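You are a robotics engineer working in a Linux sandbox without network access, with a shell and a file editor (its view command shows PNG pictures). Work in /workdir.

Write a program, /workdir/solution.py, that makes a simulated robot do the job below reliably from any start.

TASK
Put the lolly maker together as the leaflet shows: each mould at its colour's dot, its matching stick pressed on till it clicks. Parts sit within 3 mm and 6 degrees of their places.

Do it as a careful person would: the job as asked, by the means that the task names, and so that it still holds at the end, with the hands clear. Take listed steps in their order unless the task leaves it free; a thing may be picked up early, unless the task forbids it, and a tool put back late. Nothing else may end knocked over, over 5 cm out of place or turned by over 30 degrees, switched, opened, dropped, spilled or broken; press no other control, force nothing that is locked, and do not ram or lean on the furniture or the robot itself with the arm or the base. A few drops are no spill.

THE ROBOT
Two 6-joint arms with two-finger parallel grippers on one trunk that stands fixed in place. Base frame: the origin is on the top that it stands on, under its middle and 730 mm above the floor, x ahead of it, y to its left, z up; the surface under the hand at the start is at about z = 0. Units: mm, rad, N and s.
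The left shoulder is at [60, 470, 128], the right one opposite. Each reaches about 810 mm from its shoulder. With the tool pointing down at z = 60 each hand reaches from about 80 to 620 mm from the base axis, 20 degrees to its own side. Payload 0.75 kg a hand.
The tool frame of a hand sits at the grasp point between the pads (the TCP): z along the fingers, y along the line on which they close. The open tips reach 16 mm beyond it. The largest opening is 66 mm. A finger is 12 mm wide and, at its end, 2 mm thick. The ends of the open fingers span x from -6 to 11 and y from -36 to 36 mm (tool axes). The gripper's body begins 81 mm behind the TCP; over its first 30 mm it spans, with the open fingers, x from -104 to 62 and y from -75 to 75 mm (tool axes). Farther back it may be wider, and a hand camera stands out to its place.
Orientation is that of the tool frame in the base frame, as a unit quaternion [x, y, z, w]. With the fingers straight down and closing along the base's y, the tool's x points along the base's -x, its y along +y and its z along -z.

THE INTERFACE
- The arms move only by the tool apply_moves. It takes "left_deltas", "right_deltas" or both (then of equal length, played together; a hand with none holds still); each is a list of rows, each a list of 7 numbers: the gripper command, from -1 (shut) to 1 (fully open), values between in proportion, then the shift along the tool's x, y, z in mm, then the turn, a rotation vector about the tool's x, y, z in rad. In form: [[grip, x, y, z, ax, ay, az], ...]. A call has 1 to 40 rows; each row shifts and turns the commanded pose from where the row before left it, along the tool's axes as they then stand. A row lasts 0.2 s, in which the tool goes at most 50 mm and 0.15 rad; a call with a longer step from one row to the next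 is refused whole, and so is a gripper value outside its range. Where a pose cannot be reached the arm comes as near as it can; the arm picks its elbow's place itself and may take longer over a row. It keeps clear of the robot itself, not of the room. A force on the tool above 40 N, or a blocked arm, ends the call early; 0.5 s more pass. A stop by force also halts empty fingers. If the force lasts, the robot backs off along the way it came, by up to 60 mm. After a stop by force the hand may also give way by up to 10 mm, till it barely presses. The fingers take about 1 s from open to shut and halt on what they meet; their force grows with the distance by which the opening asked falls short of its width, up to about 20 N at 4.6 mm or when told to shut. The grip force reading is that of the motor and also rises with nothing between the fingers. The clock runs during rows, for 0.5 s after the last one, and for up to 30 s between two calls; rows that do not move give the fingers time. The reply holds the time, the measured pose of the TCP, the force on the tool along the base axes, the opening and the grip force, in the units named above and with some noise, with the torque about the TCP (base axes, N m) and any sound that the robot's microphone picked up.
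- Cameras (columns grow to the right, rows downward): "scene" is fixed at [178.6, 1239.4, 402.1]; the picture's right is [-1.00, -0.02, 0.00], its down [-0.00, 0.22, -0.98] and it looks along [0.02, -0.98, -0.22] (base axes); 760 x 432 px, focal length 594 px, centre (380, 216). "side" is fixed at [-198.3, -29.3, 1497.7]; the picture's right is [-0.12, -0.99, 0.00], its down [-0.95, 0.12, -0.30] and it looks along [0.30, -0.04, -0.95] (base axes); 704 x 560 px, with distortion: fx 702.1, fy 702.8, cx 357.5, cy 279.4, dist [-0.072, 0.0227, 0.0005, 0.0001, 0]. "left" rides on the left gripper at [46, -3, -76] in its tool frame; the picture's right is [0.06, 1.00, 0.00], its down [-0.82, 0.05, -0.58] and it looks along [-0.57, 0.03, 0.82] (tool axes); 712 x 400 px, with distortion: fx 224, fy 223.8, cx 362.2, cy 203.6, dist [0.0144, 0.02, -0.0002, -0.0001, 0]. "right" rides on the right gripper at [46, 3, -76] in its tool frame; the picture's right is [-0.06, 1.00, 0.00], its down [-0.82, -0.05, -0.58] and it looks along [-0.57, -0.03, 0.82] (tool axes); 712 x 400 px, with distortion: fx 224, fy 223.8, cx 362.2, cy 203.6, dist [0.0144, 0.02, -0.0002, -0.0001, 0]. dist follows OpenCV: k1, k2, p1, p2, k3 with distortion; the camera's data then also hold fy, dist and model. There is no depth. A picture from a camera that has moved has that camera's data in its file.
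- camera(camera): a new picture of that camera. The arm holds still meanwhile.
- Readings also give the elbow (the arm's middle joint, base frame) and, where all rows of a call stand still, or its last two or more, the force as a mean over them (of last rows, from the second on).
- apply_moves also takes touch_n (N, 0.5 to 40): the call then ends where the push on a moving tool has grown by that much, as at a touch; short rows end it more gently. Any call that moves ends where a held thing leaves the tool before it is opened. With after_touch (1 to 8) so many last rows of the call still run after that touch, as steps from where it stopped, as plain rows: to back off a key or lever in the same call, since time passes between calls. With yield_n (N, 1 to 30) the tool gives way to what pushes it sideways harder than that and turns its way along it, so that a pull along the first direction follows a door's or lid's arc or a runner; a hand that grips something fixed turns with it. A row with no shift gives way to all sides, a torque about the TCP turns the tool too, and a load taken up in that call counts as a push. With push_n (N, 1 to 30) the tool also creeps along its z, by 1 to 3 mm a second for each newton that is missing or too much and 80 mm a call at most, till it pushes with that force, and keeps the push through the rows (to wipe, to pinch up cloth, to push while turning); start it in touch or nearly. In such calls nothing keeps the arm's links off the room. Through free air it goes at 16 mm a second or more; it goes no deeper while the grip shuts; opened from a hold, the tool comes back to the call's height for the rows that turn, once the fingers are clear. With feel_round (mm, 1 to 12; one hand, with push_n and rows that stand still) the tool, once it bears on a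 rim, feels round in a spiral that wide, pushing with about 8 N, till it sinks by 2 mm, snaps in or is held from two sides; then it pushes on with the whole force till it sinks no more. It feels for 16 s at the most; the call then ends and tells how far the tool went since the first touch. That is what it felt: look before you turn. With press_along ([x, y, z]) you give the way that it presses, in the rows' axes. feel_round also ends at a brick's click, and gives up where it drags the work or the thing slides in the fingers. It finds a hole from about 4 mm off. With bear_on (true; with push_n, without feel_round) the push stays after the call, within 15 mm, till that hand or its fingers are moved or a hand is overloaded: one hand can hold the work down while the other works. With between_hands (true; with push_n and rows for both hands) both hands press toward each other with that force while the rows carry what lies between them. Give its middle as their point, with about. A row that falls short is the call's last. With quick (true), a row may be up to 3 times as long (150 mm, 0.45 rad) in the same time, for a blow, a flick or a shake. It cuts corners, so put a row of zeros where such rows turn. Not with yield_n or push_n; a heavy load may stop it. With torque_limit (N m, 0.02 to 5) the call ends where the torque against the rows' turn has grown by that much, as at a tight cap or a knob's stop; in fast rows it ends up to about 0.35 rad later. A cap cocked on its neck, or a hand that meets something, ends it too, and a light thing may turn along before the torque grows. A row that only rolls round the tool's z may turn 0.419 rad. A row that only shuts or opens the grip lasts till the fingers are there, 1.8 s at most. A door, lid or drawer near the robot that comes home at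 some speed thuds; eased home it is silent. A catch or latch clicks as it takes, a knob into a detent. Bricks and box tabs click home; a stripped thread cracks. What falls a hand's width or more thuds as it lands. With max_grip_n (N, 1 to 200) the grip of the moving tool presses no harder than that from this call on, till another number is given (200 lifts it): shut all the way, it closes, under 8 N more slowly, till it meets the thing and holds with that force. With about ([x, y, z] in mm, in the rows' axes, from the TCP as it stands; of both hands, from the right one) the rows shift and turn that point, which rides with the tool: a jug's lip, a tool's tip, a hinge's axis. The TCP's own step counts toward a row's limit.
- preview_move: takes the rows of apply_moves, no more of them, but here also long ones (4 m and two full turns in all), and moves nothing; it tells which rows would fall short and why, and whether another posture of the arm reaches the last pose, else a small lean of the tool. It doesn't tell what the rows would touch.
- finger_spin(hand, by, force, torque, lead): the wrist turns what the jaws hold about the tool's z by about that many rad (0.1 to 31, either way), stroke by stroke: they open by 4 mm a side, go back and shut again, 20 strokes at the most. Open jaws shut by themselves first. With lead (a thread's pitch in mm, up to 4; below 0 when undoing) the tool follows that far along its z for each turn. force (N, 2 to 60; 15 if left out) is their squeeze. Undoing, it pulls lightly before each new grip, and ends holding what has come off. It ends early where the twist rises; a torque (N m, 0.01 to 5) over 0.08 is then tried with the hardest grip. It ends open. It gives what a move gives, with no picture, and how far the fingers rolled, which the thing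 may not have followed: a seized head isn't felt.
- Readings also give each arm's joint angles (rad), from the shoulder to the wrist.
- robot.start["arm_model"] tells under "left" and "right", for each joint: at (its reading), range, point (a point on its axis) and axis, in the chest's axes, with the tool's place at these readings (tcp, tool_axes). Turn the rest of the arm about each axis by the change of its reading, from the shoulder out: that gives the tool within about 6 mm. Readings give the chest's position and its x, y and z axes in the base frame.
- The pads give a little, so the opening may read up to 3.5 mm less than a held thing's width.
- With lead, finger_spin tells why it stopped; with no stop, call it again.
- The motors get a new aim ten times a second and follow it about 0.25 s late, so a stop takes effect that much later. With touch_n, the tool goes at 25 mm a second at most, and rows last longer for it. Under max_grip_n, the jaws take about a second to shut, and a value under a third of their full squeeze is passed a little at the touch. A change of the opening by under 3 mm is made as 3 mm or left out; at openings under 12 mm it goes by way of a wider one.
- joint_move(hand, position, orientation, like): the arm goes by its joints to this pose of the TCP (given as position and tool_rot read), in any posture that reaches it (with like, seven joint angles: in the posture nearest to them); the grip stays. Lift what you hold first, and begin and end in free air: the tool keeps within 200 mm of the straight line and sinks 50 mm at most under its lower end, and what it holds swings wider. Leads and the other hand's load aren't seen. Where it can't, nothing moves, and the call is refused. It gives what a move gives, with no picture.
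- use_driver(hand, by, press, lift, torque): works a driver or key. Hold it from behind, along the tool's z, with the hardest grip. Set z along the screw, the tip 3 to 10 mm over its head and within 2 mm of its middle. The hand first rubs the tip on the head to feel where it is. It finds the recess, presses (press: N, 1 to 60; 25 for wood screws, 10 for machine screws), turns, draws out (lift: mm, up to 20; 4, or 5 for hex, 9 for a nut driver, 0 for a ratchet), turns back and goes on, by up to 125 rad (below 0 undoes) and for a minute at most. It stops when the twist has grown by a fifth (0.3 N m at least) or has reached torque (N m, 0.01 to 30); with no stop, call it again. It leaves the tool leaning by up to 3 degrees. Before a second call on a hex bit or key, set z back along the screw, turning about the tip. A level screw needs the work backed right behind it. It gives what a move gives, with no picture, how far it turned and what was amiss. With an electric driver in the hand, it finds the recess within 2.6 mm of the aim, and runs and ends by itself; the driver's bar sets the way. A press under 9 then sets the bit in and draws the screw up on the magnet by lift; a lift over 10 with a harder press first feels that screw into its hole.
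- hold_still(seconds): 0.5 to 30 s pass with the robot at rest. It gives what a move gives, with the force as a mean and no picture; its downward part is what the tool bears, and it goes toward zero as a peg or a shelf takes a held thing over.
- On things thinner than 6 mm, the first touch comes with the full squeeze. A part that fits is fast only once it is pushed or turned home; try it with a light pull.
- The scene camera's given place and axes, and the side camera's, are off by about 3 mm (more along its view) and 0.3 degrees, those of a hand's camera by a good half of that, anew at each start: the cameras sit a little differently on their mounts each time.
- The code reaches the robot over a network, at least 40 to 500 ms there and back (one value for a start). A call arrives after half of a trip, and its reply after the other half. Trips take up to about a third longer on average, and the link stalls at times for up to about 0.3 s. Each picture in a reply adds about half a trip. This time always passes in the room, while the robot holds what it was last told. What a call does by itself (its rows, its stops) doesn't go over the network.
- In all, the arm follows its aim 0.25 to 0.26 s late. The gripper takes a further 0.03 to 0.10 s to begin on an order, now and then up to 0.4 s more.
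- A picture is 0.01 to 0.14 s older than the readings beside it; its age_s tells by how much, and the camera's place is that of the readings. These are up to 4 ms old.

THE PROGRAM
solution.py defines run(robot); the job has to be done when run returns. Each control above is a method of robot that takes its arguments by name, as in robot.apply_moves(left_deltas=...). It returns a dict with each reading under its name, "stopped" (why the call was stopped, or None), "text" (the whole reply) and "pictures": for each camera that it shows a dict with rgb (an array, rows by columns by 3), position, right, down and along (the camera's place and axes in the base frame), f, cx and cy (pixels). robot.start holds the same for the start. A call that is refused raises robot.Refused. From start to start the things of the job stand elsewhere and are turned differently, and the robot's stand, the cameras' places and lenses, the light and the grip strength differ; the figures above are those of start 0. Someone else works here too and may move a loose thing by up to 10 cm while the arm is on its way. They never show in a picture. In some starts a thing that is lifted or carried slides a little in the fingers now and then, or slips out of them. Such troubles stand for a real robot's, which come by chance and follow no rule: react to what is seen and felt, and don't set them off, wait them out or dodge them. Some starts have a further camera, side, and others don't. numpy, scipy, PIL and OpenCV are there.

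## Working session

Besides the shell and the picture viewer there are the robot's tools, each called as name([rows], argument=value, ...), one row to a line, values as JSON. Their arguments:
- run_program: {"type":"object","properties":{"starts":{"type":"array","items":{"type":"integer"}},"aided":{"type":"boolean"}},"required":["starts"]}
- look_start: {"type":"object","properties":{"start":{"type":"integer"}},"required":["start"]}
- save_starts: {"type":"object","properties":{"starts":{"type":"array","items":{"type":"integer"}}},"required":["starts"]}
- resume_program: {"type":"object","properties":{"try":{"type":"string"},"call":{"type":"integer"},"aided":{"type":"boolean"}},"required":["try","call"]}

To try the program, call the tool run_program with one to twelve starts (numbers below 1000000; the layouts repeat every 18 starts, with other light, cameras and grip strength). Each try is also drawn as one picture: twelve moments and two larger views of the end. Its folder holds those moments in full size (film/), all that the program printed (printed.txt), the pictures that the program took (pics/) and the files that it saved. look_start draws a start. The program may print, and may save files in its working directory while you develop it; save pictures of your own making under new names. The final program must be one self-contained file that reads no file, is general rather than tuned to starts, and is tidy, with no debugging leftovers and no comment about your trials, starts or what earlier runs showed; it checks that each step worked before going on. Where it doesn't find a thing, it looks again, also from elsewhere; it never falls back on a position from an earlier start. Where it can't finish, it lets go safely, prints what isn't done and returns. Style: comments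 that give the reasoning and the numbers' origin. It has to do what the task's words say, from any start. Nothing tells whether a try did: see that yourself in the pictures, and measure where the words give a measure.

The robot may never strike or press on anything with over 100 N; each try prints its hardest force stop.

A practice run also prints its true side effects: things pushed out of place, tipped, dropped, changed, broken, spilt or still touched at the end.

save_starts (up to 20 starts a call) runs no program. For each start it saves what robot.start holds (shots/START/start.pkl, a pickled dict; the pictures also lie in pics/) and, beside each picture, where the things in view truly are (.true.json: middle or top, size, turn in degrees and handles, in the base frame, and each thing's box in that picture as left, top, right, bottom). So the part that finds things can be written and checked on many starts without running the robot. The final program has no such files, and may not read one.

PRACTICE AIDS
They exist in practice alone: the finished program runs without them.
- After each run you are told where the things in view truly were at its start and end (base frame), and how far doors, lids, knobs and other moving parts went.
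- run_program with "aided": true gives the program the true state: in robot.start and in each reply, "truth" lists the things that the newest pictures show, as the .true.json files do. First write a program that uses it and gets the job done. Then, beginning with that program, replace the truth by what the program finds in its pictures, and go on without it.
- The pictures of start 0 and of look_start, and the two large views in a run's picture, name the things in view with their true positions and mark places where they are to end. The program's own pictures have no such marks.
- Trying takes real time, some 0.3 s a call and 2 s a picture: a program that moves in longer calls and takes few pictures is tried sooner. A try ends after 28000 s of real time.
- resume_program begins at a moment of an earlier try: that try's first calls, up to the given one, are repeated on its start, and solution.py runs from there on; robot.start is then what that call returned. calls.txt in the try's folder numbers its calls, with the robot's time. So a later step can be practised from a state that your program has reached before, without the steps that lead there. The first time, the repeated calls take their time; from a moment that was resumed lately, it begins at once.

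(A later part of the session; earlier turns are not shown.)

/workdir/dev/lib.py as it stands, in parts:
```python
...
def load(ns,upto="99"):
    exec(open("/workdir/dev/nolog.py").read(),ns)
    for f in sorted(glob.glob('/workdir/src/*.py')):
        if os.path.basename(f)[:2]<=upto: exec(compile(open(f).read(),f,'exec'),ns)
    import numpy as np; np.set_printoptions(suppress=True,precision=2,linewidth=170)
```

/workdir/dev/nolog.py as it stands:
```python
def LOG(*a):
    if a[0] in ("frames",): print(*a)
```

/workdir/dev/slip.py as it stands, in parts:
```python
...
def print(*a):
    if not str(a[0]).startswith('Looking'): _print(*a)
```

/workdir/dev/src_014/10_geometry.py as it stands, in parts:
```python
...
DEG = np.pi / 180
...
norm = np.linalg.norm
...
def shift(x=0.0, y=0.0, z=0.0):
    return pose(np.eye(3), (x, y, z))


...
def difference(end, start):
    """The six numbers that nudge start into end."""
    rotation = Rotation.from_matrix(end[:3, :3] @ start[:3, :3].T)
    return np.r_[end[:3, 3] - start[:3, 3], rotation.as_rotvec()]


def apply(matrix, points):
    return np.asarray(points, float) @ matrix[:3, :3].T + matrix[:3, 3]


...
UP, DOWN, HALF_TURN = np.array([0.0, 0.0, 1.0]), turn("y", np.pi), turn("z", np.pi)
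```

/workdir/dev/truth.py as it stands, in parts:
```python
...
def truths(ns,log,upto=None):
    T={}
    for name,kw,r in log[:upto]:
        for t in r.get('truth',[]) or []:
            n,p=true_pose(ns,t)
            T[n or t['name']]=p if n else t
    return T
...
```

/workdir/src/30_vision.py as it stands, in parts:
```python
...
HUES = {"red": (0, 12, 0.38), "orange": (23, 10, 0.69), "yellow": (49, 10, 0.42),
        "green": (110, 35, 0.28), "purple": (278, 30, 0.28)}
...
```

```bash
cd /workdir && cat src/30*; cat build.sh; cat dev/rec.py dev/slip.py
```

```text
# ------------------------------------------------------------------------------------------------
# Seeing. A thing is measured by fitting its shape's silhouette to the edges in hand pictures.
# ------------------------------------------------------------------------------------------------

# Per colour: its hue, the half width of its hue band (degrees) and its least saturation. The wood
# (hue 31, saturation up to 0.65) is what holds orange to so high a saturation.
HUES = {"red": (0, 12, 0.38), "orange": (23, 10, 0.69), "yellow": (49, 10, 0.42),
        "green": (110, 35, 0.28), "purple": (278, 30, 0.28)}
# Layers of a picture are kept as bytes, with this value for 1.
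UNIT = 36
# Corners of a finger in the tool frame, y counted from its pad; triangulated in its pictures.
FINGER = np.array([(8, 0, 16), (-2, 0, 16), (8, 1.5, 16), (-2, 1.5, 16), (-23, 5, -56),
                   (19, 6, -38), (19, 22, -38), (-23, 24, -56)], float)
KNUCKLE = np.array([(x, y, z) for y in (6, 24)
                    for x, z in ((18, -38), (27, -46), (31, -53), (26, -66), (-23, -56), (-23, -66))])


class View:
    """One picture of a hand camera, freed of distortion."""

    def __init__(self, arm, picture, opening):
        self.arm, self.opening = arm, opening
        axes = np.array([picture["right"], picture["down"], picture["along"]]).T
        self.joints = arm.joints_at_camera(pose(axes, picture["position"]))
        # The given centre counts from the picture's corner, OpenCV from the first pixel's middle.
        self.focal = np.array([picture["f"], picture.get("fy", picture["f"])])
        self.centre = np.array([picture["cx"], picture["cy"]]) - 0.5
        matrix = np.eye(3)
        matrix[[0, 1], [0, 1]], matrix[:2, 2] = self.focal, self.centre
        height, width = picture["rgb"].shape[:2]
        self.size = np.array([width, height])
        maps = cv2.initUndistortRectifyMap(matrix, np.array(picture.get("dist", np.zeros(5))), None,
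                                           matrix, (width, height), cv2.CV_32FC1)
        self.rgb = cv2.remap(picture["rgb"], *maps, cv2.INTER_CUBIC)
        self.framed = ((maps[0] > 2) & (maps[0] < width - 3) & (maps[1] > 2) & (maps[1] < height - 3))
        self.layers = {}
        self.update()

    def update(self):
        """Takes over the arm's present calibration."""
        self.tool = self.arm.tool(self.joints)
        self.camera = self.tool @ self.arm.mount
        self.blind = (~self.framed).astype(np.uint8)
        for corners, side in itertools.product((FINGER, KNUCKLE), (1, -1)):
            self.cover(self.blind, apply(self.tool, (corners + [0, self.opening / 2, 0]) * [1, side, 1]))
        self.blind = cv2.dilate(self.blind, np.ones((7, 7), np.uint8))

    def project(self, points):
        local = (points - self.camera[:3, 3]) @ self.camera[:3, :3]
        return local[..., :2] / np.maximum(local[..., 2:], 5) * self.focal + self.centre

    def on_level(self, pixels, z):
        """Where the rays through pixels meet the level z."""
        flat = (np.atleast_2d(pixels) - self.centre) / self.focal
        rays = np.c_[flat, np.ones(len(flat))] @ self.camera[:3, :3].T
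        return self.camera[:3, 3] + rays * ((z - self.camera[2, 3]) / np.minimum(rays[:, 2:], -1e-3))

    def cover(self, mask, points):
        hull = cv2.convexHull(np.round(self.project(points).clip(-5000, 5000)).astype(np.int32))
        cv2.fillConvexPoly(mask, hull, 1)

    @staticmethod
    def read(image, pixels, outside=0):
        """An image's values at an array of pixel places."""
        flat = np.reshape(pixels, (-1, 2)).astype(np.float32)
        # OpenCV takes maps of limited side length only, so the places go in rows of 1024.
        grid = np.resize(flat, (len(flat) // 1024 + 1, 1024, 2))
        values = cv2.remap(image, grid, None, cv2.INTER_LINEAR, borderValue=(outside,) * 3)
        values = values.reshape(-1, *image.shape[2:])[:len(flat)]
        return values.reshape(*np.shape(pixels)[:-1], *image.shape[2:])

    def sees(self, pixels):
        return self.read(self.blind, pixels, 1) == 0

    def layer(self, colour):
        """An image that is higher by about UNIT on things of this colour than beside them."""
        if colour not in self.layers:
            rgb = cv2.GaussianBlur(self.rgb.astype(np.float32), (0, 0), 0.6)
            hue, saturation, value = cv2.split(cv2.cvtColor(rgb, cv2.COLOR_RGB2HSV))
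            if colour in HUES:
                middle, width, least = HUES[colour]
                off = np.abs((hue - middle + 180) % 360 - 180)
                layer = (ramp(off, width + 2, width - 2) * ramp(value, 12, 24)
                         * ramp(saturation, least - 0.05, least + 0.05))
                if colour == "orange":
                    # A flank that mirrors white plastic pales, but at a hue of 17 to 22, redder than wood.
                    pale = ramp(np.abs(hue - 18), 6.5, 4.5) * ramp(saturation, 0.28, 0.38) * ramp(value, 70, 90)
                    layer = np.maximum(layer, cv2.morphologyEx(pale, cv2.MORPH_OPEN, np.ones((3, 3), np.uint8)))
                # Highlights leave thin pale streaks.
                layer = cv2.morphologyEx(layer, cv2.MORPH_CLOSE, np.ones((5, 5), np.uint8))
            elif colour == "wood":
                layer = (np.abs(hue - 31) < 7) & (np.abs(saturation - 0.52) < 0.17) & (value > 45)
            else:
                # White plastic is some 1.6 times as bright as the tray, in its weakest channel.
                layer = 2 * np.log(rgb.min(2) / 10 + 1)
                if colour == "thin white":
                    layer = cv2.morphologyEx(layer, cv2.MORPH_TOPHAT, np.ones((27, 27), np.uint8))
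                    layer = ramp(layer, 0.3, 0.7) * ramp(saturation, 0.3, 0.2)
            self.layers[colour] = np.round(layer * UNIT).astype(np.uint8)
        return self.layers[colour]

    def shows(self, colour, points):
        """How much of a colour the picture has at points in the room, and which of them it sees."""
        pixels = self.project(points)
        return self.read(self.layer(colour), pixels) / UNIT, self.sees(pixels)

    def patches(self, colour, level, taken=0):
        """Each patch of a colour: its middle, its area in mm2 if it lay on that level, and its mask."""
        layer = self.layer(colour)
        solid_part = (layer > UNIT / 2) & (self.blind | taken == 0)
        count, labels, stats, _ = cv2.connectedComponentsWithStats(solid_part.astype(np.uint8))
        for label in np.flatnonzero(stats[1:count, cv2.CC_STAT_AREA] > 15) + 1:
            mask = cv2.dilate((labels == label).astype(np.uint8), np.ones((3, 3), np.uint8))
            moments = cv2.moments(layer * mask)
            middle = np.array([moments["m10"], moments["m01"]]) / moments["m00"]
            corner, *sides = self.on_level(middle + [(0, 0), (1, 0), (0, 1)], level)
            yield middle, moments["m00"] / UNIT * norm(np.cross(*(sides - corner))), mask

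    def depths(self, points):
        """An image of how near a cloud of points comes, with the gaps between the points closed."""
        column, row = np.round(self.project(points)).astype(int).T
        depth = (points - self.camera[:3, 3]) @ self.camera[:3, 2]
        inside = (depth > 20) & (column >= 0) & (column < self.size[0]) & (row >= 0) & (row < self.size[1])
        image = np.full(self.size[::-1], 5000, np.float32)
        np.minimum.at(image, (row[inside], column[inside]), depth[inside].astype(np.float32))
        return cv2.erode(image, np.ones((7, 7), np.uint8))

    def mask(self, shape, place, scale=1):
        """Where a shape covers the picture, with scale pixels for each of the picture's."""
        eye = apply(inv(place), self.camera[:3, 3])
        front = np.einsum("ij,ij->i", shape.normals, eye - shape.centres) > 0
        pixels = (self.project(apply(place, shape.vertices)).clip(-2000, 2000) + 0.5) * scale - 0.5
        mask = np.zeros(self.size[::-1] * scale, np.uint8)
        for face in np.round(pixels * 8).astype(np.int32)[shape.faces[front]]:
            cv2.fillConvexPoly(mask, face, 1, shift=3)
        return mask, front

    def silhouette(self, shape, place):
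        """Points along a shape's outline in this picture, 3 pixels apart, with outward normals."""
        mask, front = self.mask(shape, place, 2)
        edges = shape.edges[front[shape.edges[:, 2]] != front[shape.edges[:, 3]]]
        ends = apply(place, shape.vertices[np.where(front[edges[:, 2:3]], edges[:, :2], edges[:, 1::-1])])
        pixels = self.project(ends).clip(-2000, 2000)
        along = pixels[:, 1] - pixels[:, 0]
        length = norm(along, axis=1) + 1e-9
        passed = np.cumsum(length)
        at = np.arange(1.5, length.sum(), 3.0)
        index = np.searchsorted(passed, at)
        back = ((passed[index] - at) / length[index])[:, None]
        points = ends[index, 0] * back + ends[index, 1] * (1 - back)
        normals = along[index, ::-1] / length[index, None] * [-1, 1]
        pixels = self.project(points)
        keep = self.sees(pixels)
        for out in (1.5, 3):
            keep &= self.read(mask, (pixels + out * normals) * 2 + 0.5) == 0
        return points[keep], pixels[keep], normals[keep]

    def edge_offsets(self, colour, pixels, normals, reach):
        """How far out along each normal the colour ends, and whether it does within reach."""
        steps = np.arange(-reach - 2, reach + 2.1, 0.5)
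        line = pixels[:, None] + steps[:, None] * normals[:, None]
        sums = np.cumsum(self.read(self.layer(colour), line) / UNIT, axis=1)
        drop = (2 * sums[:, 4:-4] - sums[:, :-8] - sums[:, 8:]) / 4
        if colour == "white":
            # The base mirrors the lamps, and may be brighter than the plastic as well as darker.
            drop = np.maximum(1.5 * drop, -drop)
        drop = np.minimum(drop, 1)
        drop[~self.sees(line[:, 4:-4])] = 0
        best = np.argmax(drop * (1 - 0.35 * np.abs(steps[4:-4]) / reach), axis=1)
        found = drop[np.arange(len(best)), best] > 0.3
        rough = steps[4:-4][best] + 0.25
        # Blur shifts a colour's border by up to a pixel, but not the steepest change of the picture.
        near = np.arange(-2, 2.1, 0.5)
        line = pixels[:, None] + (rough[:, None] + near)[..., None] * normals[:, None]
        rgb = self.read(self.rgb, line).astype(float)
        change = rgb[:, 2:] - rgb[:, :-2]
        slope = np.einsum("ijk,ik->ij", change, change.sum(1))
        weight = np.maximum(slope - 0.5 * slope.max(1, keepdims=True), 0) + 1e-9
        return rough + weight @ near[1:-1] / weight.sum(1), found

    def evidence(self, parts, place, pivot, reach, screen):
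        """Normal equations for the twist about a pivot that brings silhouettes onto their edges.

        parts holds (shape, colour) pairs; screen holds the depths of what else may be in front.
        Also returns how many points of the silhouettes are in sight, and how many lie on an edge.
        """
        rows, offsets, in_sight = [np.zeros((0, 6))], [np.zeros(0)], 0
        for shape, colour in parts:
            points, pixels, normals = self.silhouette(shape, place)
            depth = (points - self.camera[:3, 3]) @ self.camera[:3, 2]
            clear = self.read(screen, pixels) > depth - 6
            points, pixels, normals, depth = points[clear], pixels[clear], normals[clear], depth[clear]
            if len(points) == 0:
                continue
            offset, found = self.edge_offsets(colour, pixels, normals, reach)
            slope = np.c_[normals * self.focal, -np.sum(normals * (pixels - self.centre), axis=1)]
            slope = (slope / np.maximum(depth, 5)[:, None]) @ self.camera[:3, :3].T @ pivot[:3, :3]
            rows.append(np.c_[slope, np.cross(apply(inv(pivot), points), slope)][found])
            offsets.append(offset[found])
            in_sight += len(points)
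        rows, offsets = np.vstack(rows), np.concatenate(offsets)
        # Neighbouring edge points err alike, so each counts as if it were good to a pixel only.
        weight = 1 / (1 + (offsets / (0.25 * reach)) ** 2)
        matrix, vector = (rows.T * weight) @ rows, (rows.T * weight) @ offsets
        # No picture tells more than its own place is known: the joints read in steps of 1.5 mrad.
        limit = inv(np.eye(6) + matrix * np.repeat([0.25, 0.04 * DEG], 3) ** 2)
        return limit @ matrix, limit @ vector, in_sight, int(np.sum(np.abs(offsets) < 1.2))

    def votes(self, colour, taken):
        """Per pixel: 1 for a colour, -1 for the ground, about 0 for whatever could hide that colour."""
        hiding = np.max([self.layer(other) for other in (*HUES, "thin white") if other != colour], axis=0)
        votes = np.minimum((2.0 * self.layer(colour) + 0.75 * hiding) / UNIT - 1, 1).astype(np.float32)
        votes[(self.blind | taken) > 0] = 0
        return votes

    def poll(self, votes, shape, place):
        """The sum of the votes that a shape covers, in mm2."""
        bodies = [np.round(self.project(apply(place, body[::2]))).astype(np.int32) for body in shape.bodies]
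        low = np.clip(np.min([body.min(0) for body in bodies], axis=0), 0, self.size - 1)
        high = np.clip(np.max([body.max(0) for body in bodies], axis=0) + 1, low + 1, self.size)
        mask = np.zeros((high - low)[::-1], np.uint8)
        for body in bodies:
            cv2.fillConvexPoly(mask, cv2.convexHull((body - low).astype(np.int32)), 1)
        depth = (apply(place, shape.middle) - self.camera[:3, 3]) @ self.camera[:3, 2]
        return np.sum(votes[low[1]:high[1], low[0]:high[0]] * mask) * depth ** 2 / self.focal.prod()

#!/bin/bash
# build.sh [extra dev files]: concatenates src into solution.py
cd /workdir; cat src/*.py "$@" > solution.py; python3 -c "import ast;ast.parse(open('solution.py').read())"

# ---- dev only ----
import pickle, time, traceback
class Recorder:
    def __init__(self, robot):
        self._r = robot; self.start = robot.start; self.Refused = robot.Refused
        self.log = [("start", {}, self._slim(robot.start))]
    def _slim(self, reply):
        r = dict(reply)
        r["pictures"] = {k: {a: b for a, b in v.items() if a != "rgb"} for k, v in reply.get("pictures", {}).items()}
        return r
    def __getattr__(self, name):
        def call(**kw):
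            try:
                reply = getattr(self._r, name)(**kw)
            except self.Refused as e:
                self.log.append((name, kw, {"refused": str(e)})); raise
            self.log.append((name, kw, self._slim(reply)))
            return reply
        return call
NOTES = []; MAXSET = 5
_real_run = run
def run(robot):
    np.set_printoptions(suppress=True, precision=1, linewidth=170)
    r = Recorder(robot); globals()["REC"] = r
    try:
        _real_run(r)
    except Exception:
        t=traceback.format_exc(); print(t[-30:] if 'too many setbacks' in t[-30:] else t[-700:])
    finally:
        pickle.dump(r.log, open("calls.pkl", "wb")); pickle.dump(NOTES, open("notes.pkl", "wb"))
        print("calls", len(r.log), "cpu", round(time.process_time()))
def LOG(kind,*what):
    if kind=='leg':
        name,leg=what; g=leg.grasp; t=np.degrees(np.arccos(-g.pose[2,2]))
        what=(name,f"{leg.arm.side[0].upper()}{'b' if g.pose[2,3]<-10 else ''}{'x' if abs(g.pose[0,1])>.5 else 'y'}{t:.0f}",round(float(leg.cost),1),leg.final,leg.goal,g.pose)
    if kind=='cal': NOTES.append(('misses',(len(what[1]),np.sort(what[1])[-3:].round(1)),len(REC.log))); what=what[0]
    if kind=='survey': NOTES.append(('missing',what[1:],len(REC.log))); what=what[0]
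    NOTES.append((kind,what,len(REC.log)))
    if kind=='setback': pickle.dump(REC.log, open("calls.pkl", "wb")); pickle.dump(NOTES, open("notes.pkl", "wb"))
    if kind=='setback' and sum(n[0]=='setback' for n in NOTES)>=MAXSET: raise RuntimeError('too many setbacks')
_DEPTH=[0]
def _wrap(name):
    f=getattr(Scene,name)
    def g(self,thing,views,guess,*a,**k):
        _DEPTH[0]+=1
        try: r=f(self,thing,views,guess,*a,**k)
        finally: _DEPTH[0]-=1
        if len(views)==1 and not _DEPTH[0]: NOTES.append(('fit',(thing.name,guess,*r,views[0].n),len(REC.log)))
        return r
    setattr(Scene,name,g)
_wrap('fit'); _wrap('fit_near')
_look=Arm.look
def _logged_look(self):
    v=_look(self); v.n=len(REC.log)-1; return v
Arm.look=_logged_look

# ---- dev only: lets carried things fall at random moments, to practise the recovery ----
MAXSET = 22
_RNG = None; _SLIPS = Counter(); _STATE = {'arm': None}
_play = Arm.play; _bring = Job.bring_over
def _slip_play(self, commands, **o):
    if _STATE['arm'] is self and len(commands) > 3:
        _STATE['arm'] = None
        k = int(_RNG.integers(1, len(commands) + 1)) if _RNG.random() < .7 else len(commands)
        _play(self, commands[:k], **o)
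        LOG('drop', self.load.name, self.pose()[:3, 3].round())
        w = self.opening; self.asked_opening = min(w + 14, 66); _play(self, [self.command] * 4)
        self.asked_opening = 0; _play(self, [self.command] * 4)
        raise Setback('slip')
    _play(self, commands, **o)
def _slip_bring(self, arm, goal, height):
    global _RNG
    if _RNG is None: _RNG = np.random.default_rng(int(abs(REC.start['left_position'][0]) * 10) + SLIPSEED)
    if _SLIPS[arm.load.name] < 1 and _RNG.random() < .5:
        _SLIPS[arm.load.name] += 1; _STATE['arm'] = arm
    try: _bring(self, arm, goal, height)
    finally: _STATE['arm'] = None
Arm.play = _slip_play; Job.bring_over = _slip_bring; SLIPSEED = 1
_print = print
def print(*a):
    if not str(a[0]).startswith('Looking'): _print(*a)
```

```bash
cd /workdir && cat dev/sum.py dev/ins.py dev/p1.py dev/runlib.py dev/lib.py; ls runs | tail -30
```

```text
# sum.py run...: one-paragraph summary of each run, with the true end state
import sys,pickle,glob; sys.path.insert(0,'dev'); import numpy as np,truth,lib; lib.load(globals(),'20'); HUES=('red','orange','yellow','green','purple')
for d in [d for a in sys.argv[1:] for d in sorted(glob.glob(f'runs/{a}*'))]:
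    try: log=pickle.load(open(d+'/calls.pkl','rb')); notes=pickle.load(open(d+'/notes.pkl','rb'))
    except Exception as e: print(d,e); continue
    o=[]; last=None
    for k,w,i in notes:
        if k=='leg':
            n=''.join(x[0] for x in w[0].split()); o.append((f' {n}:' if n!=last else '>')+w[1]+('' if w[3] else '@')); last=n
        elif k=='drop': o.append(f' DROP{i}{w[1].astype(int).tolist()}'); last=None
        elif k=='setback' and w[0]=='slip': pass
        elif k=='setback': o.append(f' !!{i} {w[0][:75]}!!'); last=None
        elif k=='retry': o.append(f'(retry{i})')
        elif k=='press' and (not w[0] or w[3][2]>24): o.append(f'[{"" if w[0] else "NO "}{w[3][2]:.0f}N,{w[2][2]:.0f}]')
        elif k=='misses' and w[1].max()>1: o.append(f' cal{w[0]}{w[1]}')
        elif k=='missing' and w[0]: o.append(f' missing{w[0]}')
        elif k=='seated' and (w[0]>4.5 or w[1]>7): o.append(f'<{w[0]},{w[1]}>')
    heard=[(i,r['heard']) for i,(n,kw,r) in enumerate(log) if r.get('heard') and r['heard']!='snap']; snaps=sum(r.get('heard')=='snap' for n,kw,r in log)
    T=truth.truths(globals(),log); e=''
    if 'base' in T:
        bad=[]; b=T['base']; worst=[0,0]
        if b[1,1]*0+b[0,1]<0: b=b@HALF_TURN
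        for n,h,m in [('frame',shift(z=36),16)]+[(f'{c} {k}',shift(44*(j-2),0,z),m) for k,z,m in(('mould',16,41),('stick',98,-10)) for j,c in enumerate(HUES)]:
            if n in T:
                dist=norm(apply(T[n],(0,0,m))-apply(b@h,(0,0,m))); ang=min(norm(difference(T[n]@w,b@h)[3:]) for w in(np.eye(4),HALF_TURN))/DEG
                if dist>2.5 or ang>4.5: bad.append(f'{n} {dist:.1f}/{ang:.0f}')
                worst=np.maximum(worst,[dist,ang])
        e=f'snaps {snaps} worst {worst[0]:.1f}/{worst[1]:.0f} {bad[:3] or ""}'
    import re; keys=[re.sub(r'\d+','',x) for x in o]; o=[x for j,x in enumerate(o) if not(('!!' in x or 'missing' in x) and keys[:j].count(keys[j])>=2)]
    print(d[5:],len(log),''.join(o)[:1100],'\n   =>',e,Counter(h for i,h in heard) or '',open(d+'/printed.txt').read().strip().split('\n')[-2][-150:])
# ins.py run first last [draw]: log of fits/legs between call indices; overlays into v/t.png
import sys; sys.path.insert(0,'dev'); import lib,runlib,truth,draw,pickle; lib.load(globals(),'55')
d=sys.argv[1]; lo,hi=int(sys.argv[2]),int(sys.argv[3]); mode=sys.argv[4] if len(sys.argv)>4 else ''
log,arms,views=runlib.load_run(globals(),d,only=range(lo,hi+1))
notes=pickle.load(open(d+'/notes.pkl','rb'))
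sc=Scene(); sc.set_order(tuple(HUES)); TH={t.name:t for t in [sc.base,sc.frame,sc.holders]+sc.moulds+sc.sticks}
sv=[n for n in notes if n[0]=='survey'][0]
for k,p in sv[1].items(): TH[k].place=p
G=truth.gauge(globals(),list(TH.values()),truth.truths(globals(),log,sv[2]))
np.set_printoptions(precision=1); tiles=[]; ev=[]
for kind,w,i in notes:
    if not lo<=i<=hi+1: continue
    if kind=='fit':
        name,guess,place,n,share,vn=w; th=TH[name]; m=th.shape.middle
        if vn<i-2 or n==0: continue
        T=truth.truths(globals(),log[vn:vn+1]); dd=difference(place,guess)
        ev.append((vn,f"fit {name} n{n} sh{share:.2f} moved {norm(apply(place,m)-apply(guess,m)):.1f}/{norm(dd[3:])/DEG:.1f} z{place[2,3]:.1f} "+(truth.err(globals(),th,place,G@T[name]) if name in T else '')))
        if 'd' in mode and vn in views:
            t=draw.crop(globals(),views[vn],[th],apply(place,m),*((356,130,1.0) if th.kind in('frame','base') and 'w' in mode else (178,130,1.2) if 'w' not in mode else (356,130,1.0)),places=[place])
            cv2.putText(t,f'{vn} {name}',(5,15),0,.5,(255,255,0),1); tiles.append(t)
    elif kind=='leg': ev.append((i-.5,'LEG %s %s %s %s'%w[:4]))
    elif kind not in('cal','survey'): ev.append((i-.5,kind+' '+' '.join(str(x) for x in w)))
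if 'm' in mode:
    for i in range(lo,min(hi+1,len(log))):
        name,kw,r=log[i]
        if name in('apply_moves','joint_move'):
            s=kw.get('hand') or ('left' if 'left_deltas' in kw else 'right')
            if 'refused' in r: ev.append((i,str(r))); continue
            q=np.delete(r[s+'_joint angles'],2)*([-1,1,1,-1,1,-1] if s=='left' else 1)
            ev.append((i,f"  {s[0]} rows{len(kw.get(s+'_deltas',[]))} {arms[s].tool(q)[:3,3]} F{np.array(r[s+'_ft_force']).round()} o{r[s+'_opening']} g{r[s+'_grasp_force']} {r['stopped'] or ''} {[v for k,v in r.items() if 'sound' in k or 'hear' in k] or ''}"))
for i,t in sorted(ev,key=lambda e:e[0]): print(int(i+.5),t)
if tiles:
    c=2 if 'w' in mode else 3
    while len(tiles)%c: tiles.append(0*tiles[0])
    cv2.imwrite('v/t.png',np.vstack([np.hstack(tiles[i:i+c]) for i in range(0,len(tiles),c)])[...,::-1])
import sys,time,pickle; sys.path.insert(0,'dev'); import lib,runlib,truth; lib.load(globals(),'55')
# p1.py K run...: replays the K-th survey of runs offline from scratch
K=int(sys.argv[1])
for d in sys.argv[2:]:
    notes=pickle.load(open(d+'/notes.pkl','rb')); sv=[n for n in notes if n[0]=='survey']
    log=pickle.load(open(d+'/calls.pkl','rb')); end=sv[K][2] if sv else len(log)
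    cams=[i for i in range(end) if log[i][0]=='camera'][-24:]
    log,arms,views=runlib.load_run(globals(),d,only=cams); vs=list(views.values())
    T=truth.truths(globals(),log,end)
    sc=Scene(); sc.set_order(tuple(HUES)); t0=time.time()
    sc.find_fixtures(vs); sc.find_base(vs); sc.find_parts(vs)
    h=T['lolly maker fittings tray']
    print(d[5:],round(time.time()-t0),'s holders',(sc.holders.place[:2,3]-h['centre'][:2]).round(),truth.report(globals(),[sc.base]+sc.parts(),T))
# helpers to replay a recorded run offline
import pickle,glob,cv2,numpy as np,os
def load_run(ns,d,errors=None,only=None):
    log=pickle.load(open(d+'/calls.pkl','rb'))
    start=log[0][2]
    arms={s:ns['Kinematics'](start,s) for s in('left','right')}
    if errors is None and os.path.exists(d+'/notes.pkl'):
        for n in pickle.load(open(d+'/notes.pkl','rb')):
            if n[0]=='cal': errors=n[1]
    if errors:
        for s in arms: arms[s].set_errors(errors[s].copy())
    views={}; files={s:[f for f in sorted(glob.glob(f'{d}/pics/*_{s}.png'),key=lambda f:int(os.path.basename(f).split('_')[0])) if not os.path.basename(f).startswith('000')] for s in arms}
    op={}
    for i,(name,kw,r) in enumerate(log):
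        for s in arms: op[s]=r.get(s+'_opening',op.get(s))
        if name=='camera' and kw['camera'] in arms:
            s=kw['camera']; f=files[s].pop(0)
            if only is not None and i not in only: continue
            p=dict(r['pictures'][s]); p['rgb']=cv2.imread(f)[...,::-1].copy()
            v=ns['View'](arms[s],p,op[s]); v.n=i; v.file=f; views[i]=v
    return log,arms,views
import glob,pickle,sys,os
def load(ns,upto="99"):
    exec(open("/workdir/dev/nolog.py").read(),ns)
    for f in sorted(glob.glob('/workdir/src/*.py')):
        if os.path.basename(f)[:2]<=upto: exec(compile(open(f).read(),f,'exec'),ns)
    import numpy as np; np.set_printoptions(suppress=True,precision=2,linewidth=170)
009_start0
009_start3
010_start0
011_start0
012_start0
012_start3
013_start0
013_start1
013_start2
013_start3
013_start4
013_start5
014_start0
014_start1
014_start2
014_start3
015_start10
015_start4
015_start5
015_start6
015_start7
015_start8
015_start9
016_start11
016_start12
016_start13
016_start14
016_start15
016_start16
016_start17
```

```bash
cd /workdir && python3 dev/sum.py 016 015 2>&1 | cut -c1-1300; python3 dev/ins.py runs/016_start11 1214 1275 md | cut -c1-170
```

```text
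016_start11 2055  f:Lx0@>Rx0 rm:Lx0 DROP172[301, 45, 183] rm:Ly90@ !!247 the red mould didn't come down to the table!! rm:Ly90@ !!338 the red mould didn't come down to the table!! rm:Ly90@ rm:Ly90@ rm:Ly90@ rm:Ly90@ rm:Ly90@ rm:Ly90@ rm:Ly90@ rm:Ly90@>Lx0 om:Ly15 ym:Ly30 gm:Ly30 pm:Ry45<4.1,7.4> rs:Rby105@ DROP1276[395, -56, 95] rs:Ly70>Rx0 os:Rby105@ !!1401 the orange stick doesn't sit in the fingers as it did!! !!1410 the orange stick didn't come down to the table!! os:Ry57 !!1471 something holds up the fingers on their way to the orange stick!! os:Ry57 !!1544 something holds up the fingers on their way to the orange stick!! os:Ry57 os:Ry63 os:Ry63 os:Ry63 os:Ry57 os:Ry57 os:Ry57 
   => snaps 1 worst 544.7/120 ['purple mould 2.2/9', 'orange stick 544.7/120', 'yellow stick 326.4/108'] Counter({'thud': 1}) 
016_start12 1320  f:Lx0@ DROP113[123, -56, 95] f:Rx0 rm:Lx0 om:Ly15 DROP246[279, -60, 194] om:Ry0 ym:Ly30 DROP338[280, -103, 194] ym:Ry0 gm:Ly30 DROP428[365, 133, 207] gm:Ly60@>Ry0 pm:Ry45 DROP555[319, 15, 208] pm:Lx0@>Ry0 rs:Rby120@ DROP685[413, -52, 87] rs:Ly70>Rx0 os:Rby105@ DROP810[414, -60, 88] os:Rby90@>Ry63>Rx0 ys:Ry70 DROP962[324, -147, 214] ys:Ry63>Rx0 gs:Rby120@ DROP1085[213, -263, 140] gs:Rby105@>Ry77>Rx0 ps:Ry77>Rx0 
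   => snaps 5 worst 1.4/3  Counter({'thud': 4}) The lolly maker is put together.
016_start13 3817  f:Lx0@>Rx0 DROP140[290, -146, 148] missing['frame'] missing['frame'] !!329 the frame isn't in sight!! !!513 the frame isn't in sight!! !!2643 no hand can take the frame!! !!2693 no hand can take the frame!! 
   => snaps 0 worst 475.6/126 ['red mould 230.7/1', 'orange mould 407.0/87', 'yellow mould 239.0/62']  
016_start14 4069  f:Lx0@>Rx0 DROP140[283, -104, 152] missing['frame'] missing['frame'] !!328 the frame isn't in sight!! !!512 the frame isn't in sight!! 
   => snaps 0 worst 561.9/122 ['red mould 174.2/0', 'orange mould 387.0/86', 'yellow mould 184.5/54']  
016_start15 1165  f:Lx0@>Rx0 rm:Lx0 DROP168[337, 101, 169] rm:Lx0 om:Ly15 DROP268[279, -54, 189] om:Ry0 ym:Ry15 gm:Ly30 DROP392[278, -131, 240] gm:Ry0 pm:Lx0@>Ry0 DROP507[284, -184, 190] pm:Ry0 rs:Rby105@ DROP594[416, -82, 86] rs:Ly70>Rx0 os:Ry63>Rx0 ys:Ry70>Rx0 gs:Rby105@ DROP837[161, -257, 204] gs:Rby120@>Ry70>Rx0 ps:Rby120@>Ry77 !!1005 there is no clear way!! ps:Ry77>Rx0 
   => snaps 5 worst 1.7/1  Counter({'thud': 3}) The lolly maker is put together.
016_start16 2088  f:Lx0@>Rx0 rm:Lx0 om:Ly15 ym:Ry45 DROP244[281, -107, 232] ym:Ry0 gm:Ly30 pm:Lx0@>Ry0 DROP406[288, -178, 188] missing['purple mould'] missing['purple mould'] !!594 the purple mould isn't in sight!! !!781 the purple mould isn't in sight!! pm:Ry0 rs:Rby105@>Ly70 DROP1348[289, 1, 228] missing['red stick'] rs:Rx0 os:Rby90@ DROP1510[459, -126, 122] os:Ry63>Rx0 ys:Rby120@>Ry63>Rx0 gs:Ry70 !!1715 something holds up the fingers on their way to the green stick!! gs:Ry77 DROP1793[290, -155, 222] gs:Rx0 ps:Rby105@>Ry77 DROP1922[317, -164, 241] ps:Ry70>Rx0 
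   => snaps 4 worst 1.4/2  Counter({'thud': 1, 'snap, thud': 1}) The lolly maker is put together.
016_start17 1530  f:Lx0@ DROP113[382, 232, 165] f:Lx0@>Rx0 rm:Lx0 DROP241[283, -11, 186] rm:Ry0 !!308 the base isn't where it was!! rm:Ly0 om:Ly15 DROP405[254, 331, 184] om:Ly60@>Ry0 ym:Ry30 gm:Ry30 DROP570[320, 188, 174] gm:Ry30 pm:Lx0@>Ry0 DROP703[280, -187, 195] pm:Ry0 rs:Rby120@ DROP804[424, -60, 84] rs:Ly70>Rx0 os:Rby120@ DROP931[469, -278, 122] os:Rby90@>Ry63>Rx0 ys:Ry105@>Ry63 DROP1114[415, -53, 105] ys:Lby135@>Ry63>Rx0 gs:Rby120@>Ry70>Rx0 ps:Ry77 DROP1362[407, -427, 140] ps:Ry70>Rx0 
   => snaps 5 worst 1.4/2  Counter({'thud': 4}) The lolly maker is put together.
015_start10 799  f:Lx15 rm:Lx0 om:Ly15 ym:Ly15 gm:Ly30 pm:Ly30 rs:Rby135@>Ly70>Lx0 os:Ry63>Rx0 ys:Rby75@>Ry63>Rx0 gs:Ry90>Rx0 ps:Rby105@>Ry77>Rx0 
   => snaps 5 worst 1.4/1   The lolly maker is put together.
015_start4 848  f:Lx0@>Rx0(retry156)(retry170) rm:Lx0 om:Ly15 ym:Ly30 gm:Ly30 pm:Lx0@>Ry0 rs:Rby120@>Ly63>Rx0 os:Rby120@>Ry63>Rx0 ys:Rby105@>Ry63>Rx0 gs:Rby90@>Ry70>Rx0 ps:Rby105@>Ry77>Rx0 
   => snaps 5 worst 2.2/2   The lolly maker is put together.
015_start5 814  f:Lx0@>Rx0 rm:Lx0 om:Ly15 ym:Ry30 gm:Ly30 pm:Lx0@>Ry0 rs:Rby135@>Ly70>Rx0 os:Ry63>Rx0 ys:Ry70>Rx0 gs:Rby120@>Ry77 !!612 stopped in row 11 (right hand): the held thing left the tool; the commanded!! !!664 no hand can take the green stick!! !!714 no hand can take the green stick!! 
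   => snaps 3 worst 337.2/108 ['green stick 119.4/108', 'purple stick 337.2/1']  
015_start6 828  f:Lx0@>Rx0 rm:Lx0 om:Ly15 ym:Ly30 gm:Ly30 pm:Lx0@>Ry0 rs:Rx0 os:Rby105@>Ry63>Rx0 ys:Rby90@>Ry63>Rx0 gs:Rby90@>Ry70>Rx0 ps:Ry77>Rx0 
   => snaps 5 worst 1.4/4   The lolly maker is put together.
015_start7 824  f:Lx0@>Rx0 rm:Lx0 om:Ly15 ym:Ly30 gm:Lx0@>Ry0 pm:Lx0@>Ry0 rs:Rby90@>Ly70>Rx0 os:Rby135@>Ly70>Rx0 ys:Rby90@>Ry63>Rx0 gs:Rby105@>Ry70>Rx0 ps:Ry77>Rx0 
   => snaps 5 worst 1.6/2   The lolly maker is put together.
015_start8 778  f:Lx0@>Rx0 rm:Ly30 om:Lx0@>Ry0 ym:Ry15 gm:Lx0@>Ry0 pm:Lx0@>Ry0 rs:Rby120@>Ly77>Rx0 os:Ry105@>Ry63>Rx0 ys:Rx0 gs:Ry90>Rx0 ps:Ry77>Rx0 
   => snaps 5 worst 2.2/2   The lolly maker is put together.
015_start9 853  f:Lx0@>Rx0 !!131 the frame isn't where it was expected!! f:Rx0 rm:Ry30 om:Ly45<3.6,8.7> ym:Ry15 gm:Lx0@>Ry0 pm:Lx0@>Ry0 rs:Rby105@>Ry63>Rx0 os:Rby105@>Ry63>Rx0 ys:Ry63>Rx0 gs:Rby105@>Ry70>Rx0 ps:Ry77>Rx0 
   => snaps 5 worst 1.3/1   The lolly maker is put together.
1213 fit green mould n50 sh0.92 moved 0.7/1.4 z16.4 -1.7,-0.9,0.4 ax0.8 ro0.9
1214 seated 1.7 1.5
1214 LEG purple mould Ry45 10.6 True
1214   l rows25 [299.8 478.6 257.9] F[12. -0.  6.] o55.1 g0.1  
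1215   r rows30 [224.2 163.8 133.4] F[ -4. -19.  -0.] o55.1 g0.1  
1216 fit purple mould n110 sh0.98 moved 6.7/3.0 z1.4 -6.3,2.6,-3.6 ax1.1 ro1.2
1217   r rows8 [225.  200.9  94.9] F[ -4. -23.  -1.] o55.1 g0.1  
1218   r rows1 [223.7 203.5  98. ] F[ -3. -26.  -2.] o55.1 g0.2  
1219   r rows4 [221.6 203.4  95.8] F[ 6. 28. -2.] o55.1 g0.1  
1220   r rows1 [222.9 201.4  94.8] F[ 3. 19. -4.] o55.1 g0.0  
1221 settle 3 [[-0.1, -0.1, -0.5]]
1221 fit purple mould n149 sh0.99 moved 1.7/1.0 z1.7 -6.2,1.0,-3.3 ax0.9 ro0.8
1222   r rows4 [225.3 205.7  94.5] F[ -4. -26.  -2.] o55.1 g0.1  
1223   r rows1 [225.3 210.6  87.9] F[ -4. -26.  -1.] o55.1 g0.1  
1224   r rows1 [227. 215.  83.] F[ -5. -26.  -2.] o55.1 g0.1  
1225   r rows2 [228.8 218.6  81.7] F[ -6. -28.  -1.] o55.1 g0.0  
1226   r rows2 [228.7 221.1  81. ] F[ -5. -22.   1.] o55.1 g0.1  
1227   r rows2 [228.4 221.1  79.1] F[1. 6. 5.] o55.1 g0.0  
1228   r rows1 [228.4 221.1  79.1] F[1. 6. 5.] o55.1 g0.0  
1229   r rows1 [228.4 221.1  79.1] F[1. 6. 6.] o55.1 g0.1  
1230   r rows1 [228.4 221.1  79.1] F[1. 6. 6.] o55.1 g0.0  
1231   r rows1 [228.4 221.1  79.1] F[0. 6. 5.] o55.1 g0.1  
1232   r rows1 [228.4 221.1  79.1] F[0. 6. 6.] o55.1 g0.1  
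1233   r rows1 [228.4 221.1  79.1] F[0. 6. 6.] o55.1 g0.1  
1234   r rows1 [228.4 221.1  79.1] F[-0.  6.  6.] o55.1 g0.0  
1235   r rows1 [228.4 221.1  79.1] F[-1.  6.  5.] o55.1 g0.1  
1236   r rows1 [228.4 221.1  79.1] F[1. 6. 6.] o55.1 g0.0  
1237   r rows1 [228.4 221.1  79.1] F[1. 5. 4.] o55.1 g0.1  
1238 settle 11 [[-0.3, 1.7, 3.0]]
1238   r rows3 [228.7 220.7  79.2] F[ -6. -26.  -0.] o42.1 g20.5  
1239   r rows19 [228.7 223.1 162.3] F[ -7. -29.  -6.] o42.1 g21.2  
1240 fit purple mould n149 sh0.93 moved 1.2/2.1 z85.9 -6.3,1.6,-3.2 ax3.4 ro2.5
1241   r rows18 [ 276.4 -192.9  194.7] F[-2.  1.  1.] o42.1 g20.8  
1242 fit purple mould n148 sh0.93 moved 0.6/0.6 z117.7 -2.4,2.6,0.7 ax1.1 ro0.5
1242 fit base n12 sh0.67 moved 2.2/0.0 z0.1 -1.8,-0.5,0.1 ax0.0 ro0.4
1242 fit green mould n1 sh0.00 moved 0.0/0.0 z16.4 -1.7,-0.9,0.4 ax0.8 ro0.9
1243   r rows7 [ 277.8 -192.9  149.4] F[1. 0. 6.] o42.1 g21.1  
1244   r rows2 [ 278.1 -191.9  150.7] F[-10.  -5.  -2.] o42.1 g20.9  
1245 settle 1 [[1.0, 0.0, -1.3]]
1245 fit purple mould n149 sh0.96 moved 0.1/0.2 z74.7 -2.1,3.4,1.7 ax1.4 ro0.1
1245 fit base n7 sh0.00 moved 0.0/0.0 z0.1 0.3,-0.9,0.1 ax0.0 ro0.4
1245 fit red mould n1 sh0.00 moved 0.0/0.0 z16.8 0.2,-0.7,0.8 ax1.3 ro0.5
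1245 fit yellow mould n3 sh0.00 moved 0.0/0.0 z16.7 -1.7,-1.6,0.7 ax1.4 ro0.5
1245 fit green mould n3 sh0.00 moved 0.0/0.0 z16.4 -1.7,-0.9,0.4 ax0.8 ro0.9
1246   r rows2 [ 275.7 -191.7  148. ] F[-0.  1.  6.] o42.1 g20.4  
1247   r rows1 [ 275.7 -191.7  147.6] F[-2. -1.  6.] o42.1 g20.8  
1248   r rows1 [ 277.5 -192.3  148.4] F[0. 1. 6.] o42.1 g20.9  
1249 settle 2 [[0.3, -0.1, -0.5]]
1249   r rows2 [ 277.7 -192.3  144.7] F[ 2. -1.  7.] o42.1 g21.4  
1250   r rows1 [ 276.8 -191.9  138.8] F[ 1. -1.  7.] o42.1 g21.0  
1251   r rows1 [ 276.8 -190.9  132.9] F[ 0. -1.  7.] o42.1 g20.7  
1252   r rows2 [ 276.5 -191.   126.8] F[-0.  1.  8.] o42.1 g21.0  
1253   r rows1 [ 276.5 -191.4  120. ] F[-2.  2.  7.] o42.1 g21.0  
1254   r rows1 [ 276.4 -191.9  113.8] F[-2. -0.  6.] o42.1 g21.6  
1255   r rows1 [ 276.  -191.9  108.2] F[-2.  1.  8.] o42.1 g20.6  
1256   r rows1 [ 276.4 -191.2  102.6] F[-2.  1.  8.] o42.1 g21.0  
1257   r rows1 [ 275.9 -190.9   96.5] F[-3.  3.  9.] o42.1 g20.8  
1258   r rows1 [ 275.3 -190.6   93.8] F[-3.  2. 11.] o42.1 g20.6  
1259   r rows1 [ 275.7 -190.4   93.9] F[-7. -0. 17.] o42.1 g21.0  
1260 short 1.0 [-7.4 -0.1 16.6]
1260   r rows3 [ 280.4 -194.3   88.5] F[0. 0. 6.] o55.1 g0.0  
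1261   r rows10 [ 285.5 -249.   137.6] F[  1.   3. -10.] o55.1 g0.2  
1262 fit purple mould n65 sh0.89 moved 2.1/7.3 z19.6 -0.6,1.1,1.3 ax8.0 ro5.7
1263 seated 4.1 7.4
1263 LEG red stick Rby105 26.4 False
1263   r rows17 [ 216.3 -428.   111.4] F[-1.  1.  7.] o25.0 g0.1  
1264 fit red stick n105 sh0.99 moved 2.3/2.8 z23.4 1.3,0.5,1.6 ax1.7 ro0.6
1265   r rows6 [ 215.3 -426.2   64.1] F[ 0. -2.  8.] o25.0 g0.1  
1266 settle 0 [[0.3, 0.2, -1.3]]
1266 fit red stick n108 sh0.99 moved 0.5/0.3 z23.9 1.5,0.6,2.0 ax1.8 ro0.6
1267   r rows1 [ 215.7 -426.3   58.5] F[ 1. -1.  8.] o25.0 g0.0  
1268   r rows1 [ 214.5 -426.1   52.3] F[-0. -2.  8.] o25.0 g0.0  
1269   r rows1 [ 213.2 -427.    45.5] F[ 2. -2.  9.] o25.0 g0.0  
1270   r rows2 [ 214.8 -427.1   41.8] F[-1.  3.  8.] o25.0 g0.0  
1271   r rows2 [ 213.1 -427.6   38. ] F[0. 2. 8.] o25.0 g0.0  
1272 settle 0 [[-0.6, -0.1, -0.1]]
1272   r rows3 [ 213.5 -427.8   37.8] F[-2.  1.  8.] o11.7 g21.2  
1273   r rows13 [ 213.8 -428.   116.3] F[  3.  -0. -10.] o11.7 g21.2  
1274 fit red stick n55 sh0.93 moved 0.6/2.2 z102.1 0.8,1.2,2.2 ax1.3 ro0.5
1275   r rows15 [394.7 -56.2  94.5] F[-15. -19.  -4.] o11.7 g20.5  
1276 drop red stick [395. -56.  95.]
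```

```bash
cd /workdir && cat dev/truth.py | head -60; cat > dev/s1.py <<'EOF'
# measured vs true seating errors
import sys,pickle,glob; sys.path.insert(0,'dev'); import numpy as np,truth,lib; lib.load(globals(),'20'); HUES=('red','orange','yellow','green','purple')
rows=[]
for d in [d for a in sys.argv[1:] for d in sorted(glob.glob(f'runs/{a}*'))]:
    log=pickle.load(open(d+'/calls.pkl','rb')); notes=pickle.load(open(d+'/notes.pkl','rb'))
    for k,w,i in notes:
        if k=='leg': name,g=w[0],w[1]
        if k=='seated':
            T=truth.truths(globals(),log,i)
            if 'base' not in T or name not in T: continue
            b=T['base']
            if b[0,1]<0: b=b@HALF_TURN
            if name=='frame': h,m=shift(z=36),16
            else:
                c,kk=name.split(); h=shift(44*(HUES.index(c)-2),0,16 if kk=='mould' else 98); m=41 if kk=='mould' else -10
            dist=norm(apply(T[name],(0,0,m))-apply(b@h,(0,0,m))); ang=min(norm(difference(T[name]@x,b@h)[3:]) for x in(np.eye(4),HALF_TURN))/DEG
            rows.append((name.split()[-1],w[0],w[1],dist,ang,d[5:],i,g))
for kind in('frame','mould','stick'):
    r=[x for x in rows if x[0]==kind]; a=np.array([x[1:5] for x in r])
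    print(kind,len(r),'pct50/90/100',np.percentile(a,[50,90,100],axis=0).round(1).tolist())
    for x in r:
        if x[2]>4 or x[4]>3.5 or x[1]>4: print('   ',x[5:],np.round(x[1:5],1))
EOF
python3 dev/s1.py 014 015 016
```

```text
import numpy as np
def true_pose(ns,t):
    """pose of our origin from a truth entry"""
    n=t['name']; sh,tu=ns['shift'],ns['turn']; D=np.pi/180
    off={'stick':-10,'mould':41,'frame':16,'base':32}
    k=[k for k in off if k in n and 'tray' not in n]
    if not k: return None,None
    k=k[0]
    col=[c for c in ns['HUES'] if c in n]
    return (f'{col[0]} {k}' if col else k), sh(*t['centre'])@tu('z',t['yaw']*D)@tu('y',t.get('tilt',0)*D)@sh(z=-off[k])
def truths(ns,log,upto=None):
    T={}
    for name,kw,r in log[:upto]:
        for t in r.get('truth',[]) or []:
            n,p=true_pose(ns,t)
            T[n or t['name']]=p if n else t
    return T
def err(ns,thing,place,true):
    if place is None: return 'NONE'
    m=thing.shape.middle; d=ns['apply'](place,m)-ns['apply'](true,m)
    ax=np.degrees(np.arccos(np.clip(place[:3,2]@true[:3,2],-1,1)))
    ro=np.degrees(np.arccos(np.clip(abs(place[:3,1]@true[:3,1]),0,1)))
    return f'{d[0]:.1f},{d[1]:.1f},{d[2]:.1f} ax{ax:.1f} ro{ro:.1f}'
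def gauge(ns,things,T):
    ap=ns['apply']; ok=[t for t in things if t.place is not None and t.name in T]
    A=np.array([ap(t.place,t.shape.middle) for t in ok]); B=np.array([ap(T[t.name],t.shape.middle) for t in ok])
    s=ns['least_squares'](lambda x:(ap(ns['flat_pose'](*x),B)-A)[:,:2].ravel(),np.zeros(3),loss='cauchy')
    return ns['flat_pose'](*s.x)
def report(ns,things,T):
    G=gauge(ns,things,T); out=[]
    for t in things:
        if t.place is None: out.append(t.name+':NONE'); continue
        true=G@T[t.name]; m=t.shape.middle; d=np.linalg.norm(ns['apply'](t.place,m)-ns['apply'](true,m))
        ax=np.degrees(np.arccos(np.clip(t.place[:3,2]@true[:3,2],-1,1))); ro=np.degrees(np.arccos(np.clip(abs(t.place[:3,1]@true[:3,1]),0,1)))
        out.append(f'{t.name[0]}{t.kind[0]}:{d:.1f}/{max(ax,ro):.0f}')
    return ' '.join(out)
frame 16 pct50/90/100 [[1.4, 1.0, 1.0, 0.0], [1.8, 1.3, 1.2, 0.0], [2.2, 1.5, 1.4, 1.0]]
mould 81 pct50/90/100 [[1.3, 2.0, 1.0, 1.0], [2.5, 3.4, 2.0, 3.0], [7.1, 10.1, 2.4, 12.6]]
    ('014_start1', 217, 'Ly15') [4.4 2.6 0.2 3. ]
    ('014_start1', 310, 'Ry0') [2.  4.2 1.  0. ]
    ('014_start2', 230, 'Ly15') [4.1 2.3 2.  0. ]
    ('014_start3', 202, 'Ly0') [ 7.1 10.1  1.   3. ]
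    ('014_start3', 336, 'Ly30') [1.4 2.  1.1 4. ]
    ('015_start10', 198, 'Ly15') [4.4 1.9 0.  0. ]
    ('015_start6', 219, 'Ly15') [1.  2.2 1.  4. ]
    ('015_start9', 286, 'Ly45') [ 3.6  8.7  2.4 12.6]
    ('016_start11', 1263, 'Ry45') [ 4.1  7.4  2.  10.4]
    ('016_start12', 540, 'Ry0') [2.  4.1 0.  1. ]
stick 74 pct50/90/100 [[1.6, 1.5, 1.4, 1.0], [2.5, 2.2, 1.6, 1.8], [3.6, 4.6, 2.2, 3.2]]
    ('014_start1', 512, 'Rx0') [1.2 4.6 2.  2.2]
```

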